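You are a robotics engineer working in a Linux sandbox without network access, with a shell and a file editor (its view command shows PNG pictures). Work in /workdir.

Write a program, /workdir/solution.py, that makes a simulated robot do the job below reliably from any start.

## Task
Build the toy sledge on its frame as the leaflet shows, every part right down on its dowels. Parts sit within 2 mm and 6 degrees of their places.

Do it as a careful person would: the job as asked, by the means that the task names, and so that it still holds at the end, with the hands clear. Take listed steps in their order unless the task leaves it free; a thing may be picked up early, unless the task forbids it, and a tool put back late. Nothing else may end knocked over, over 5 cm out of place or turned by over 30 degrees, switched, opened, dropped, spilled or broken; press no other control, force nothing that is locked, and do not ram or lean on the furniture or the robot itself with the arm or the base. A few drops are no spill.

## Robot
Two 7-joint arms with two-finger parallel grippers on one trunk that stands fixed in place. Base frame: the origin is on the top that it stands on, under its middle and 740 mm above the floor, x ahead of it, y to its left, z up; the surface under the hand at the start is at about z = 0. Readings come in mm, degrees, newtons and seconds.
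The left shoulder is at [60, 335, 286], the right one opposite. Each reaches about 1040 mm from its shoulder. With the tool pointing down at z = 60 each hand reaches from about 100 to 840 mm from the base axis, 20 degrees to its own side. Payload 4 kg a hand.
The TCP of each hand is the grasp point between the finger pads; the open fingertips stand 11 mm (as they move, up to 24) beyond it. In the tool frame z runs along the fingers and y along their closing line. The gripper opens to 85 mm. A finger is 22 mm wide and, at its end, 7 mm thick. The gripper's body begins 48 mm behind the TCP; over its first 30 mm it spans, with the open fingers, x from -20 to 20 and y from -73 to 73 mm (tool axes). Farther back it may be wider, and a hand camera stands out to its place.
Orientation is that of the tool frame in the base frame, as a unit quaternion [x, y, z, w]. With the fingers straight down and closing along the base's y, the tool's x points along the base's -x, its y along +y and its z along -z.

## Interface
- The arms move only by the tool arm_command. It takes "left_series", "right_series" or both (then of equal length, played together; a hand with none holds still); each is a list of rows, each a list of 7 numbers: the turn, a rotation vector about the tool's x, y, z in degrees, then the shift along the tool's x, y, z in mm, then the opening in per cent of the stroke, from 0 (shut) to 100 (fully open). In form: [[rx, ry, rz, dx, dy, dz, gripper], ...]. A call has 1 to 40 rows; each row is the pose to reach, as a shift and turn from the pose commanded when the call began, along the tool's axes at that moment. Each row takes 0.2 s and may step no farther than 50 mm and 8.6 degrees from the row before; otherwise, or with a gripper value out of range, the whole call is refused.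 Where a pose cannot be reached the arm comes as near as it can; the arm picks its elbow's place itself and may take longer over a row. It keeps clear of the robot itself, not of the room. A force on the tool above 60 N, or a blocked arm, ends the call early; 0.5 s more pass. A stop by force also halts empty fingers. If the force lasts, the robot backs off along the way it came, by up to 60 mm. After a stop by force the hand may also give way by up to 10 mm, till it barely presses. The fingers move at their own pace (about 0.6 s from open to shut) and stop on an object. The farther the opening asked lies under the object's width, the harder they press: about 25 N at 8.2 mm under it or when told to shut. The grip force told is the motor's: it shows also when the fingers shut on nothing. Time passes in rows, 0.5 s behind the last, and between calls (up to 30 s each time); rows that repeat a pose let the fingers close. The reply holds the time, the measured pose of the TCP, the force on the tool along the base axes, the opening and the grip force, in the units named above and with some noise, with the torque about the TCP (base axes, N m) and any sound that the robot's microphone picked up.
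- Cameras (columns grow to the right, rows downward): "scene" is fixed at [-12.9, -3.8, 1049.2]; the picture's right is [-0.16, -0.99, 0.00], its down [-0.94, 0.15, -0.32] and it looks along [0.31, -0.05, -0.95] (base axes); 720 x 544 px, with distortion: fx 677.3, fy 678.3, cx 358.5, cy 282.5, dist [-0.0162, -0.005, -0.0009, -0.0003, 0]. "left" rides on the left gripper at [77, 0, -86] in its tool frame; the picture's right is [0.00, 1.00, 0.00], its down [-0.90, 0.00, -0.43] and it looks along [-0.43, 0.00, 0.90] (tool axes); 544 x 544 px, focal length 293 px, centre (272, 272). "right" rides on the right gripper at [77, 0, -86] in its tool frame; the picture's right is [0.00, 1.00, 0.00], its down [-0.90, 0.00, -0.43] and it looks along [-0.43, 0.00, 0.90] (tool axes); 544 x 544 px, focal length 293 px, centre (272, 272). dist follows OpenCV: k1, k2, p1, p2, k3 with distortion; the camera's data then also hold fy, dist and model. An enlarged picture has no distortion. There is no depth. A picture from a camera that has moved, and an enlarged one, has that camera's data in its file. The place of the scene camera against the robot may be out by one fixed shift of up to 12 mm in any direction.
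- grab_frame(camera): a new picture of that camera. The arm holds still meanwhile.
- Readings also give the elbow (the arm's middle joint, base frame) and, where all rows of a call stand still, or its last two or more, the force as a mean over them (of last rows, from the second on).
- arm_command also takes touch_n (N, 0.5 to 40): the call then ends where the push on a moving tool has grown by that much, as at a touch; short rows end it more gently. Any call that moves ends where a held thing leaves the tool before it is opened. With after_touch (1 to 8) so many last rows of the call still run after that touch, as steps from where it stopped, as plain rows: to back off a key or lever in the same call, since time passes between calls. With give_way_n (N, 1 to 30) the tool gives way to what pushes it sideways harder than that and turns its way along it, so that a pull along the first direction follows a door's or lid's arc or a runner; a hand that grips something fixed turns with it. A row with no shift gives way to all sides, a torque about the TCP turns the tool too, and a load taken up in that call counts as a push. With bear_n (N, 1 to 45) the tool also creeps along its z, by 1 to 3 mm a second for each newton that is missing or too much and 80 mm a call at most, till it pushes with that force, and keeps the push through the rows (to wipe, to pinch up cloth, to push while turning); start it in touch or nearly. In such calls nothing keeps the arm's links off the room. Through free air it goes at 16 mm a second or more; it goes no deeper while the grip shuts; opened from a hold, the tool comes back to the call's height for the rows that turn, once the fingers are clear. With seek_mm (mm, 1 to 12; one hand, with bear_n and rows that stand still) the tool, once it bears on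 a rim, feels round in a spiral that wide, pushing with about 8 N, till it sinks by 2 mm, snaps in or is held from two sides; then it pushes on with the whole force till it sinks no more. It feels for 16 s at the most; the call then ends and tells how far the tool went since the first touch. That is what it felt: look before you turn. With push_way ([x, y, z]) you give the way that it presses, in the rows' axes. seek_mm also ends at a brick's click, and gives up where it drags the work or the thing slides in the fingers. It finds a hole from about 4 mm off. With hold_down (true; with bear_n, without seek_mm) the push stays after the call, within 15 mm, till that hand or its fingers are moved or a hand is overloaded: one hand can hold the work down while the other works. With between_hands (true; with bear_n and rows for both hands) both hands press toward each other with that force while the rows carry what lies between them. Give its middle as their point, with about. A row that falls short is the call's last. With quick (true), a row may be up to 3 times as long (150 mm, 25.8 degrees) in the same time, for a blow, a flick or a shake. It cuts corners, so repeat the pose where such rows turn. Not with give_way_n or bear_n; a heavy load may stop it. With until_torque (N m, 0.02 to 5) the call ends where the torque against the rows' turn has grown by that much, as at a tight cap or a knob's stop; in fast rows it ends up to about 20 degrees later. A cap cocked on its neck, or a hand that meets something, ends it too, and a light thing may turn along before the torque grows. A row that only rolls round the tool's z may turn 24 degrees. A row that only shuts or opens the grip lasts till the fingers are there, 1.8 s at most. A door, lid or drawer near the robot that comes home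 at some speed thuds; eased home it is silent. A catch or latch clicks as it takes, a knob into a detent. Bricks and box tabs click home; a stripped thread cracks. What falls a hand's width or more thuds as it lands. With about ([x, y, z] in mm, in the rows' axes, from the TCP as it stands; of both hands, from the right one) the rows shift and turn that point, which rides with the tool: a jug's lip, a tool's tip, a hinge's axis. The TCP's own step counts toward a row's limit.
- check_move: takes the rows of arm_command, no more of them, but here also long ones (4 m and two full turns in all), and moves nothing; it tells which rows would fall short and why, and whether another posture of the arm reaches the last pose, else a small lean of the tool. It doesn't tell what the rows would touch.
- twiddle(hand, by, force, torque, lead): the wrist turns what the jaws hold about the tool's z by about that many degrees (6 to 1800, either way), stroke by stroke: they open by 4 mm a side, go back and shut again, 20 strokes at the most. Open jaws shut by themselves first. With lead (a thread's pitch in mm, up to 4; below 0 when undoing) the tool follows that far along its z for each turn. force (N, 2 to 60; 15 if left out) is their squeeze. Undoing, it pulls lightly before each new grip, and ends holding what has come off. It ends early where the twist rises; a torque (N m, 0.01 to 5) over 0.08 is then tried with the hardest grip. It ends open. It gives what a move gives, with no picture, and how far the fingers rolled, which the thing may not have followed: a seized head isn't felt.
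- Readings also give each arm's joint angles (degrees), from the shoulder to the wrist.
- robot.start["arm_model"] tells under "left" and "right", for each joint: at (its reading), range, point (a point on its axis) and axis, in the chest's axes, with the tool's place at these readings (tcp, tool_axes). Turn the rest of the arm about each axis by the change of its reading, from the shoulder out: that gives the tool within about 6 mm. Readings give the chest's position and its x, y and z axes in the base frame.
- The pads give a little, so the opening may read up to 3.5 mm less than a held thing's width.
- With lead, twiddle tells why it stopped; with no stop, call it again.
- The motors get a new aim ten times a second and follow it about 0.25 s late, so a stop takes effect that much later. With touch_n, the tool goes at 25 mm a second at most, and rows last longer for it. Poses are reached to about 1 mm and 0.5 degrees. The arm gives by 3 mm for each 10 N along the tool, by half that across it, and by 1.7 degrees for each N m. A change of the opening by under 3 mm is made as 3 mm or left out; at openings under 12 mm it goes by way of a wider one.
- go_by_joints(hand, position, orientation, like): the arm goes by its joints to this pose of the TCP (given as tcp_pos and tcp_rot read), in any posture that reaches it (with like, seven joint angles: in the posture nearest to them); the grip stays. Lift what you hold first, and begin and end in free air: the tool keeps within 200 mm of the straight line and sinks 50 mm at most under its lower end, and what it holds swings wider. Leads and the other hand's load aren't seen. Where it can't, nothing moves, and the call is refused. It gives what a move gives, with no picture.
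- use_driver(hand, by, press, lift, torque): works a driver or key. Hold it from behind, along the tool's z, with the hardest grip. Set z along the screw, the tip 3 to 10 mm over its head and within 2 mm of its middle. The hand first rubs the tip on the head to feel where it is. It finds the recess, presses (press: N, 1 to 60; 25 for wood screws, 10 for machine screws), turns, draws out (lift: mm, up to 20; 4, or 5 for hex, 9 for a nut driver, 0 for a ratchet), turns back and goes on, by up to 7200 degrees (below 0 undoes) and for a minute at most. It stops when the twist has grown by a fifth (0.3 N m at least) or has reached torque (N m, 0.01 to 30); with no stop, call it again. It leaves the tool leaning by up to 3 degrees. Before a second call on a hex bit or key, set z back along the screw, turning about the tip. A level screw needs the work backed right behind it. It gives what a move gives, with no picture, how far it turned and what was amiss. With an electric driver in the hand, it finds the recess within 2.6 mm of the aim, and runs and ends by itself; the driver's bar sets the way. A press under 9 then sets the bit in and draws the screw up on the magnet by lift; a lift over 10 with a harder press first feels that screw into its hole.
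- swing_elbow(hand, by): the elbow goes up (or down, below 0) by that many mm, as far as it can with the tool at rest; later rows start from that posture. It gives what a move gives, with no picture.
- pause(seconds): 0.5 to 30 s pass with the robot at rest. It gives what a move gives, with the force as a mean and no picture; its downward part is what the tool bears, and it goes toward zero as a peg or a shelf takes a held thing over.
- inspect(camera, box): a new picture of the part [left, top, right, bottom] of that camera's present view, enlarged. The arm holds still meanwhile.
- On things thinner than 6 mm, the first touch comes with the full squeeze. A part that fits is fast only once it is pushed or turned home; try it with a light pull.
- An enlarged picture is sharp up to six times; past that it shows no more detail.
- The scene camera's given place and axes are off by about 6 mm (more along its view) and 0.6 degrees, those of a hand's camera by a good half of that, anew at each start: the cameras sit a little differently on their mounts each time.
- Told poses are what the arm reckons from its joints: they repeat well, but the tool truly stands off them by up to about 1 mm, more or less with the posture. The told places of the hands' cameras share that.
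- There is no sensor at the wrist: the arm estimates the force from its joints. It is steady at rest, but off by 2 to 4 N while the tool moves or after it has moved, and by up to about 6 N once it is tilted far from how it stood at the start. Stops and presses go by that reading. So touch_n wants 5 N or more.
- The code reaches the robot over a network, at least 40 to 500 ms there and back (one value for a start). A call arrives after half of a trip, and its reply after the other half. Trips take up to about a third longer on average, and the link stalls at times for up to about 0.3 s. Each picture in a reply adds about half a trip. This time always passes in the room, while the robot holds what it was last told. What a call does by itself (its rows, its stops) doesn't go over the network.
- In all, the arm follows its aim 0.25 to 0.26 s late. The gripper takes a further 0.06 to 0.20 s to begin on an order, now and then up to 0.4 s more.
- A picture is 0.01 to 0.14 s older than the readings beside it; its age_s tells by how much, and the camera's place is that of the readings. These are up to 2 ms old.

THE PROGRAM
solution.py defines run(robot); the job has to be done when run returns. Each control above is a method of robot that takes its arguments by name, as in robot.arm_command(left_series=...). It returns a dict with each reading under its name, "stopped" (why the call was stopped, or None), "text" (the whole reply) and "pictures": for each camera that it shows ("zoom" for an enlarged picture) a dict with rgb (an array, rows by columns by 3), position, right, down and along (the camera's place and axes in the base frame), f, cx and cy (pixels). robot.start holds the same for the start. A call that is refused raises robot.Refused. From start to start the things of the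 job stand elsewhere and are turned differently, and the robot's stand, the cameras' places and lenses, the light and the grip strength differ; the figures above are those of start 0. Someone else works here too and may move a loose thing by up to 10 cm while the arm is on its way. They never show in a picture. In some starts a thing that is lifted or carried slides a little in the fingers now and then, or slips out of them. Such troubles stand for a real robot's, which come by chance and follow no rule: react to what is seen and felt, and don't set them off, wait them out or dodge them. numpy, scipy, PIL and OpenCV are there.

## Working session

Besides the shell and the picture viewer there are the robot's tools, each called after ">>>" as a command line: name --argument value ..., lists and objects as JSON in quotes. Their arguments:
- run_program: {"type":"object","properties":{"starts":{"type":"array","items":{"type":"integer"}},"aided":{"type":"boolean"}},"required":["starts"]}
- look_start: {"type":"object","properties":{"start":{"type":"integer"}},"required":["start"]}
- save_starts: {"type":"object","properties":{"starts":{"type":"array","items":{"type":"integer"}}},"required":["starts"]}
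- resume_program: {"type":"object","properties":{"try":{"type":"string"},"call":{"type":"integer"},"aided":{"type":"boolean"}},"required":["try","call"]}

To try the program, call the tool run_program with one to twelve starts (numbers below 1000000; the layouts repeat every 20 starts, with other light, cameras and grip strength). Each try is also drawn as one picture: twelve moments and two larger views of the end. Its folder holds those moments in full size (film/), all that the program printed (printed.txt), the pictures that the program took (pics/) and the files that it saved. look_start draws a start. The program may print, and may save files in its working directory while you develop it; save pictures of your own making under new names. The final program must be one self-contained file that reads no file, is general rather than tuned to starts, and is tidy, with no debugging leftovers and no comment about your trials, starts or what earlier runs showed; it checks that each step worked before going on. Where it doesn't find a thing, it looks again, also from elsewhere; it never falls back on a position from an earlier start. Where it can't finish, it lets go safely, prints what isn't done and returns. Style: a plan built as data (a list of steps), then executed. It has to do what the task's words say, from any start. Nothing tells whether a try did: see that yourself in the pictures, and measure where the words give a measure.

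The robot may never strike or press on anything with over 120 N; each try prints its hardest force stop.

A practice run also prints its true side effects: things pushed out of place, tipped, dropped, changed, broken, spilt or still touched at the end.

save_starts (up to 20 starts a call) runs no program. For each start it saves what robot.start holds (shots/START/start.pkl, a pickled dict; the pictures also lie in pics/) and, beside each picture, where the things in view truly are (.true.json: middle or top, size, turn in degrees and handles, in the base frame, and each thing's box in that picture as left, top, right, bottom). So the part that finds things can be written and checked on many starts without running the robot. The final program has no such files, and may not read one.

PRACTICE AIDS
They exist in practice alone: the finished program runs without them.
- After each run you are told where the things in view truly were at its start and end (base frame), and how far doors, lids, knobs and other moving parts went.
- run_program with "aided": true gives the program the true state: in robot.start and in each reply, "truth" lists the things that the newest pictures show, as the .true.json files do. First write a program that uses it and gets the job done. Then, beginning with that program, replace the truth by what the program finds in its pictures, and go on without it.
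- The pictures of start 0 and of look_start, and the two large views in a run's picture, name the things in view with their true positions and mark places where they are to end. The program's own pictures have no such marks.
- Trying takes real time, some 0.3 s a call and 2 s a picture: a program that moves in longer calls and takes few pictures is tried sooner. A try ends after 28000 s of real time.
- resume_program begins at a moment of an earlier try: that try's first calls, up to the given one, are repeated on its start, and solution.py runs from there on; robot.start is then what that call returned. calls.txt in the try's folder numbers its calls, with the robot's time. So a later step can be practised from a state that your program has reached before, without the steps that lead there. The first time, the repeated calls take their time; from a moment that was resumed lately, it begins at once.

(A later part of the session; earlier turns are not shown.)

>>> run_program --starts '[64,65,66,67,68,69]'

```text
start 64: the program ran to its end; ended at 774 s after 331 calls; force stops 0; side effects: none; picture: runs/024_start64/film.png
truly, at the start (base frame, mm): deck slat middle [337.0, 236.0, 14.0], turned -90.0 degrees; deck slat middle [290.0, 250.0, 14.0], turned -100.0 degrees; deck slat middle [423.0, 198.0, 14.0], turned -84.0 degrees; turned post middle [220.0, -202.0, 39.0], turned 70.0 degrees; turned post middle [277.0, -427.0, 39.0], turned 19.0 degrees; turned post middle [276.0, -259.0, 39.0], turned -96.0 degrees; turned post middle [230.0, -291.0, 39.0], turned -88.0 degrees; side rail middle [354.0, -304.0, 14.0], turned -90.0 degrees; side rail middle [413.0, -332.0, 14.0], turned 88.0 degrees; back rest middle [509.0, 301.0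, 30.0], turned -143.0 degrees; glitter knob middle [516.0, -261.0, 19.0], turned -117.0 degrees; glitter knob middle [472.0, -392.0, 19.0], turned -138.0 degrees; sledge frame middle [414.0, -36.0, 45.0], turned -90.0 degrees; sledge leaflet middle [669.0, -116.0, 133.0], turned -89.0 degrees; sledge kit board middle [364.0, -34.0, 9.0], turned -90.0 degrees
truly, at the end (base frame, mm): deck slat middle [415.0, -23.0, 62.0], turned -90.0 degrees; deck slat middle [379.0, -23.0, 62.0], turned -90.0 degrees; deck slat middle [451.0, -23.0, 62.0], turned -90.0 degrees; turned post middle [451.0, -79.0, 96.0], turned 129.0 degrees; turned post middle [450.0, 33.0, 96.0], turned 155.0 degrees; turned post middle [379.0, 32.0, 96.0], turned -5.0 degrees; turned post middle [379.0, -79.0, 96.0], turned -132.0 degrees; side rail middle [379.0, -23.0, 112.0], turned -90.0 degrees; side rail middle [451.0, -23.0, 112.0], turned 90.0 degrees; back rest middle [414.0, 33.0, 137.0], turned -180.0 degrees; glitter knob middle [451.0, -79.0, 127.0], turned -103.0 degrees; glitter knob middle [379.0, -79.0, 127.0], turned -138.0 degrees; green t-shirt middle [383.0, 503.0, 32.0], its own corners (two of the hem, then the upper outer ends) [[378.0, 582.0, 1.0], [387.0, 510.0, 1.0], [285.0, 454.0, 1.0], [460.0, 558.0, 1.0]], the middle of its top edge [361.0, 419.0, 5.0], 20% lying open; red velvet cloth middle [348.0, -556.0, 20.0], its own corners [[416.0, -607.0, 2.0], [376.0, -515.0, 0.0], [349.0, -445.0, 0.0], [281.0, -546.0, 2.0]], 17% lying open
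The sledge is built.

start 65: the program ran to its end; ended at 970 s after 388 calls; force stops 0; side effects: none; picture: runs/024_start65/film.png
truly, at the start (base frame, mm): deck slat middle [337.0, 336.0, 14.0], turned -90.0 degrees; deck slat middle [279.0, 336.0, 14.0], turned -90.0 degrees; deck slat middle [395.0, 336.0, 14.0], turned -90.0 degrees; turned post middle [168.0, -104.0, 30.0], turned -121.0 degrees; turned post middle [305.0, -222.0, 39.0], turned -135.0 degrees; turned post middle [258.0, -295.0, 39.0], turned -60.0 degrees; turned post middle [201.0, -342.0, 30.0], turned 31.0 degrees; side rail middle [508.0, -194.0, 14.0], turned -2.0 degrees; side rail middle [395.0, -157.0, 14.0], turned 98.0 degrees; back rest middle [468.0, 431.0, 30.0], turned -50.0 degrees; glitter knob middle [395.0, -318.0, 19.0], turned -119.0 degrees; glitter knob middle [515.0, -290.0, 19.0], turned 29.0 degrees; sledge frame middle [414.0, 64.0, 45.0], turned -90.0 degrees; sledge kit board middle [364.0, 66.0, 9.0], turned -90.0 degrees; sledge leaflet middle [656.0, 54.0, 133.0], turned -94.0 degrees
truly, at the end (base frame, mm): deck slat middle [414.0, 77.0, 62.0], turned -90.0 degrees; deck slat middle [378.0, 76.0, 62.0], turned -90.0 degrees; deck slat middle [450.0, 77.0, 62.0], turned -89.0 degrees; turned post middle [378.0, 133.0, 96.0], turned -61.0 degrees; turned post middle [450.0, 133.0, 96.0], turned -74.0 degrees; turned post middle [451.0, 21.0, 96.0], turned 46.0 degrees; turned post middle [379.0, 20.0, 96.0], turned 2.0 degrees; side rail middle [378.0, 76.0, 112.0], turned 91.0 degrees; side rail middle [450.0, 77.0, 112.0], turned 91.0 degrees; back rest middle [414.0, 133.0, 137.0], turned 1.0 degrees; glitter knob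 middle [379.0, 20.0, 127.0], turned -90.0 degrees; glitter knob middle [451.0, 21.0, 127.0], turned 45.0 degrees; red velvet cloth middle [348.0, -456.0, 20.0], its own corners [[415.0, -507.0, 2.0], [376.0, -415.0, 0.0], [349.0, -345.0, 0.0], [281.0, -446.0, 2.0]], 17% lying open; green t-shirt middle [383.0, 603.0, 32.0], its own corners (two of the hem, then the upper outer ends) [[379.0, 682.0, 1.0], [387.0, 610.0, 1.0], [285.0, 554.0, 1.0], [460.0, 658.0, 1.0]], the middle of its top edge [361.0, 519.0, 5.0], 20% lying open; sledge frame middle [414.0, 65.0, 45.0], turned -90.0 degrees
fit the left slat: the fingers did not close on it
The sledge is built.

start 66: the program ran to its end; ended at 942 s after 377 calls; force stops 0; side effects: none; picture: runs/024_start66/film.png
truly, at the start (base frame, mm): deck slat middle [302.0, 328.0, 14.0], turned -85.0 degrees; deck slat middle [165.0, 209.0, 14.0], turned -153.0 degrees; deck slat middle [345.0, 286.0, 14.0], turned -90.0 degrees; turned post middle [211.0, -175.0, 39.0], turned -113.0 degrees; turned post middle [144.0, -414.0, 7.0], turned -19.0 degrees; turned post middle [249.0, -250.0, 39.0], turned 151.0 degrees; turned post middle [199.0, -340.0, 39.0], turned 163.0 degrees; side rail middle [388.0, -256.0, 14.0], turned -91.0 degrees; side rail middle [395.0, -369.0, 14.0], turned 175.0 degrees; back rest middle [460.0, 327.0, 30.0], turned -132.0 degrees; glitter knob middle [467.0, -276.0, 19.0], turned -16.0 degrees; glitter knob middle [316.0, -304.0, 19.0], turned 139.0 degrees; sledge leaflet middle [594.0, -35.0, 133.0], turned -90.0 degrees; sledge frame middle [364.0, 14.0, 45.0], turned -90.0 degrees; sledge kit board middle [314.0, 16.0, 9.0], turned -90.0 degrees
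truly, at the end (base frame, mm): deck slat middle [363.0, 27.0, 62.0], turned -90.0 degrees; deck slat middle [327.0, 27.0, 62.0], turned -90.0 degrees; deck slat middle [400.0, 27.0, 62.0], turned -90.0 degrees; turned post middle [400.0, 83.0, 96.0], turned -173.0 degrees; turned post middle [328.0, -29.0, 96.0], turned 180.0 degrees; turned post middle [328.0, 83.0, 96.0], turned 120.0 degrees; turned post middle [400.0, -29.0, 96.0], turned 134.0 degrees; side rail middle [400.0, 27.0, 112.0], turned -90.0 degrees; side rail middle [328.0, 27.0, 112.0], turned -90.0 degrees; back rest middle [363.0, 83.0, 137.0], turned 180.0 degrees; glitter knob middle [400.0, -30.0, 127.0], turned 15.0 degrees; glitter knob middle [328.0, -29.0, 127.0], turned -146.0 degrees; green t-shirt middle [333.0, 553.0, 32.0], its own corners (two of the hem, then the upper outer ends) [[328.0, 632.0, 1.0], [337.0, 560.0, 1.0], [235.0, 504.0, 1.0], [410.0, 608.0, 1.0]], the middle of its top edge [311.0, 469.0, 5.0], 20% lying open; red velvet cloth middle [298.0, -506.0, 20.0], its own corners [[366.0, -557.0, 2.0], [326.0, -465.0, 0.0], [299.0, -395.0, 0.0], [231.0, -496.0, 2.0]], 17% lying open
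fit the front right post: the left arm could not change its posture
The sledge is built.

start 67: the program ran to its end; ended at 1019 s after 393 calls; force stops 0; side effects: none; picture: runs/024_start67/film.png
truly, at the start (base frame, mm): deck slat middle [337.0, 336.0, 14.0], turned -90.0 degrees; deck slat middle [196.0, 265.0, 13.0], turned 126.0 degrees; deck slat middle [395.0, 336.0, 14.0], turned -90.0 degrees; turned post middle [203.0, -110.0, 39.0], turned 162.0 degrees; turned post middle [91.0, -217.0, 30.0], turned 30.0 degrees; turned post middle [234.0, -202.0, 39.0], turned -59.0 degrees; turned post middle [168.0, -199.0, 7.0], turned -92.0 degrees; side rail middle [326.0, -188.0, 14.0], turned 76.0 degrees; side rail middle [438.0, -195.0, 14.0], turned 131.0 degrees; back rest middle [523.0, 393.0, 30.0], turned 93.0 degrees; glitter knob middle [471.0, -315.0, 19.0], turned -33.0 degrees; glitter knob middle [527.0, -189.0, 19.0], turned -14.0 degrees; sledge frame middle [414.0, 64.0, 45.0], turned -90.0 degrees; sledge kit board middle [364.0, 66.0, 9.0], turned -90.0 degrees; sledge leaflet middle [664.0, 106.0, 133.0], turned -92.0 degrees
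truly, at the end (base frame, mm): deck slat middle [415.0, 77.0, 62.0], turned -90.0 degrees; deck slat middle [379.0, 77.0, 62.0], turned 90.0 degrees; deck slat middle [451.0, 77.0, 62.0], turned -90.0 degrees; turned post middle [451.0, 133.0, 96.0], turned -138.0 degrees; turned post middle [451.0, 22.0, 96.0], turned 74.0 degrees; turned post middle [379.0, 133.0, 96.0], turned 30.0 degrees; turned post middle [379.0, 21.0, 96.0], turned 115.0 degrees; side rail middle [379.0, 77.0, 112.0], turned 90.0 degrees; side rail middle [451.0, 78.0, 112.0], turned 90.0 degrees; back rest middle [414.0, 133.0, 137.0], turned 0.0 degrees; glitter knob middle [379.0, 22.0, 127.0], turned -18.0 degrees; glitter knob middle [451.0, 22.0, 127.0], turned 31.0 degrees; red velvet cloth middle [348.0, -456.0, 20.0], its own corners [[415.0, -507.0, 2.0], [376.0, -415.0, 0.0], [349.0, -345.0, 0.0], [281.0, -446.0, 2.0]], 17% lying open; green t-shirt middle [383.0, 603.0, 32.0], its own corners (two of the hem, then the upper outer ends) [[378.0, 682.0, 1.0], [387.0, 610.0, 1.0], [285.0, 554.0, 1.0], [460.0, 658.0, 1.0]], the middle of its top edge [361.0, 519.0, 5.0], 20% lying open; sledge frame middle [415.0, 65.0, 45.0], turned -90.0 degrees
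fit the front right post: it is no longer where it was
The sledge is built.

start 68: the program ran to its end; ended at 647 s after 332 calls; force stops 0; side effects: none; picture: runs/024_start68/film.png
truly, at the start (base frame, mm): deck slat middle [355.0, 236.0, 14.0], turned -94.0 degrees; deck slat middle [189.0, 169.0, 12.0], turned 152.0 degrees; deck slat middle [395.0, 236.0, 14.0], turned -90.0 degrees; turned post middle [224.0, -182.0, 39.0], turned 31.0 degrees; turned post middle [288.0, -381.0, 39.0], turned -61.0 degrees; turned post middle [164.0, -273.0, 30.0], turned -124.0 degrees; turned post middle [232.0, -349.0, 39.0], turned 47.0 degrees; side rail middle [338.0, -357.0, 14.0], turned 81.0 degrees; side rail middle [507.0, -286.0, 14.0], turned -10.0 degrees; back rest middle [495.0, 240.0, 30.0], turned -176.0 degrees; glitter knob middle [479.0, -391.0, 19.0], turned -48.0 degrees; glitter knob middle [363.0, -244.0, 19.0], turned -40.0 degrees; sledge frame middle [414.0, -36.0, 45.0], turned -90.0 degrees; sledge leaflet middle [654.0, -37.0, 133.0], turned -89.0 degrees; sledge kit board middle [364.0, -34.0, 9.0], turned -90.0 degrees
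truly, at the end (base frame, mm): deck slat middle [415.0, -23.0, 62.0], turned -90.0 degrees; deck slat middle [379.0, -23.0, 62.0], turned 90.0 degrees; deck slat middle [451.0, -23.0, 62.0], turned -90.0 degrees; turned post middle [379.0, 33.0, 96.0], turned -29.0 degrees; turned post middle [451.0, 33.0, 96.0], turned -76.0 degrees; turned post middle [379.0, -79.0, 96.0], turned -33.0 degrees; turned post middle [451.0, -79.0, 96.0], turned 3.0 degrees; side rail middle [379.0, -23.0, 112.0], turned 90.0 degrees; side rail middle [451.0, -23.0, 112.0], turned 90.0 degrees; back rest middle [414.0, 33.0, 137.0], turned 180.0 degrees; glitter knob middle [451.0, -79.0, 127.0], turned -50.0 degrees; glitter knob middle [379.0, -78.0, 127.0], turned -56.0 degrees; green t-shirt middle [383.0, 503.0, 32.0], its own corners (two of the hem, then the upper outer ends) [[379.0, 582.0, 1.0], [387.0, 510.0, 1.0], [285.0, 454.0, 1.0], [460.0, 558.0, 1.0]], the middle of its top edge [361.0, 419.0, 5.0], 20% lying open; red velvet cloth middle [348.0, -556.0, 20.0], its own corners [[415.0, -607.0, 2.0], [376.0, -515.0, 0.0], [349.0, -445.0, 0.0], [281.0, -546.0, 2.0]], 17% lying open
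The sledge is built.

start 69: the program ran to its end; ended at 815 s after 357 calls; force stops 0; side effects: none; picture: runs/024_start69/film.png
truly, at the start (base frame, mm): deck slat middle [357.0, 261.0, 14.0], turned -65.0 degrees; deck slat middle [272.0, 276.0, 14.0], turned 84.0 degrees; deck slat middle [430.0, 224.0, 14.0], turned -88.0 degrees; turned post middle [311.0, -278.0, 39.0], turned 85.0 degrees; turned post middle [265.0, -360.0, 39.0], turned 79.0 degrees; turned post middle [201.0, -396.0, 39.0], turned 73.0 degrees; turned post middle [219.0, -248.0, 39.0], turned -86.0 degrees; side rail middle [369.0, -249.0, 14.0], turned 100.0 degrees; side rail middle [371.0, -376.0, 14.0], turned 161.0 degrees; back rest middle [495.0, 281.0, 30.0], turned 108.0 degrees; glitter knob middle [518.0, -301.0, 19.0], turned 148.0 degrees; glitter knob middle [567.0, -407.0, 10.0], turned -41.0 degrees; sledge leaflet middle [659.0, -95.0, 133.0], turned -92.0 degrees; sledge frame middle [414.0, -36.0, 45.0], turned -90.0 degrees; sledge kit board middle [364.0, -34.0, 9.0], turned -90.0 degrees
truly, at the end (base frame, mm): deck slat middle [415.0, -24.0, 62.0], turned -90.0 degrees; deck slat middle [379.0, -24.0, 62.0], turned 90.0 degrees; deck slat middle [451.0, -24.0, 62.0], turned -90.0 degrees; turned post middle [451.0, 32.0, 96.0], turned 175.0 degrees; turned post middle [379.0, 32.0, 96.0], turned -160.0 degrees; turned post middle [378.0, -80.0, 96.0], turned 58.0 degrees; turned post middle [451.0, -80.0, 96.0], turned -161.0 degrees; side rail middle [451.0, -24.0, 112.0], turned 90.0 degrees; side rail middle [379.0, -24.0, 112.0], turned -90.0 degrees; back rest middle [415.0, 32.0, 137.0], turned 0.0 degrees; glitter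 knob middle [451.0, -81.0, 127.0], turned 133.0 degrees; glitter knob middle [379.0, -80.0, 127.0], turned -179.0 degrees; green t-shirt middle [383.0, 503.0, 32.0], its own corners (two of the hem, then the upper outer ends) [[378.0, 582.0, 1.0], [387.0, 510.0, 1.0], [285.0, 454.0, 1.0], [460.0, 558.0, 1.0]], the middle of its top edge [361.0, 419.0, 5.0], 20% lying open; red velvet cloth middle [348.0, -556.0, 20.0], its own corners [[416.0, -607.0, 2.0], [376.0, -515.0, 0.0], [349.0, -445.0, 0.0], [281.0, -546.0, 2.0]], 17% lying open
The sledge is built.
```

View /workdir/runs/024_start66/film.png

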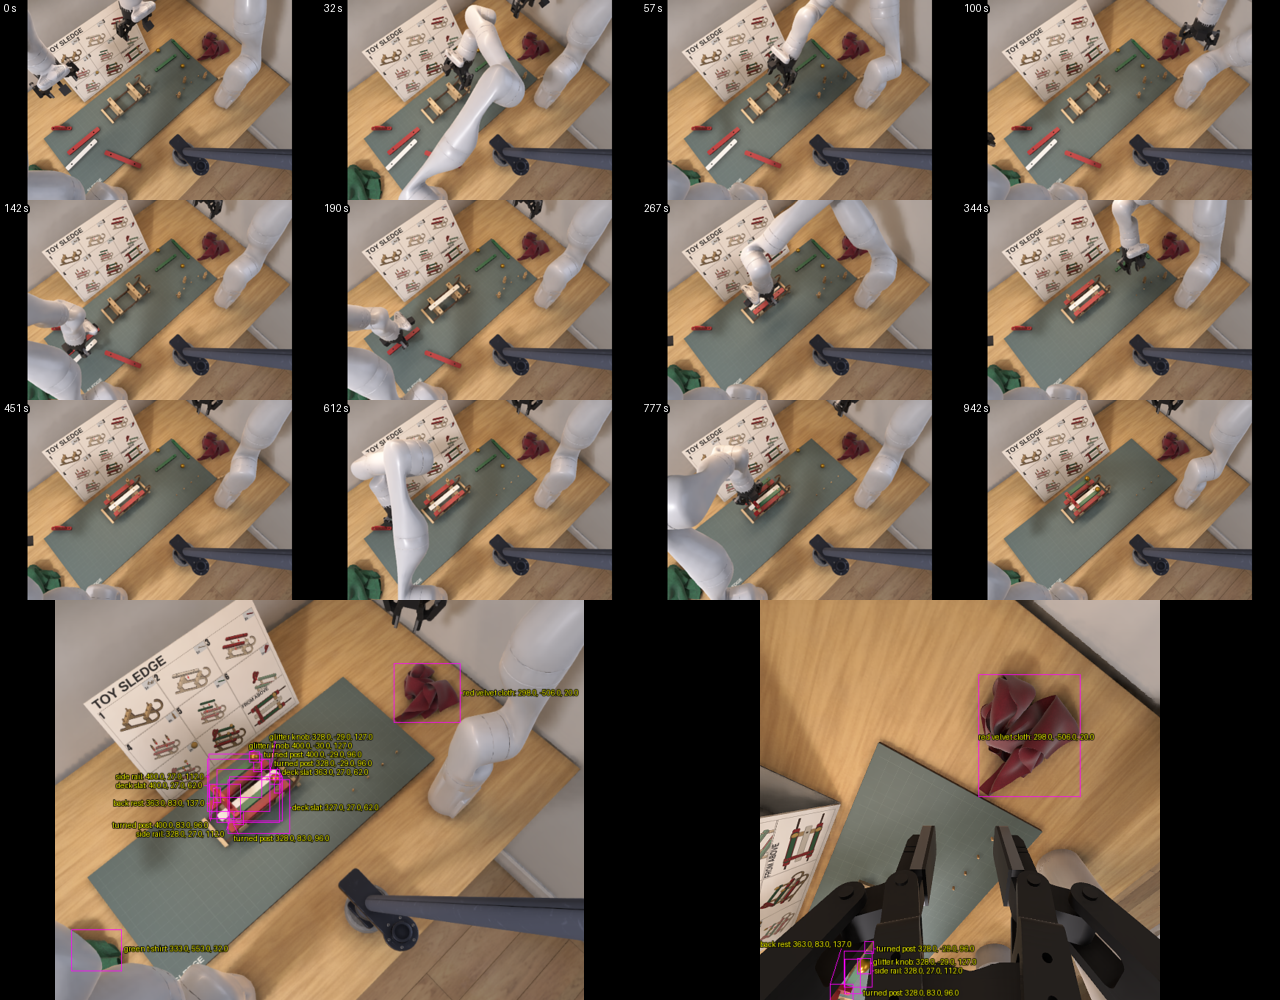

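```bash
cd /workdir && cmp solution.py runs/024_start69/solution.py && cmp solution.py runs/023_start58/solution.py && echo same; grep -c "open(\|pickle\|truth" solution.py; cat runs/02[34]_start*/printed.txt | sort | uniq -c
```

```text
same
0
     12 The sledge is built.
      1 fit the front right post: it is no longer where it was
      1 fit the front right post: the left arm could not change its posture
      1 fit the left slat: the fingers did not close on it
```

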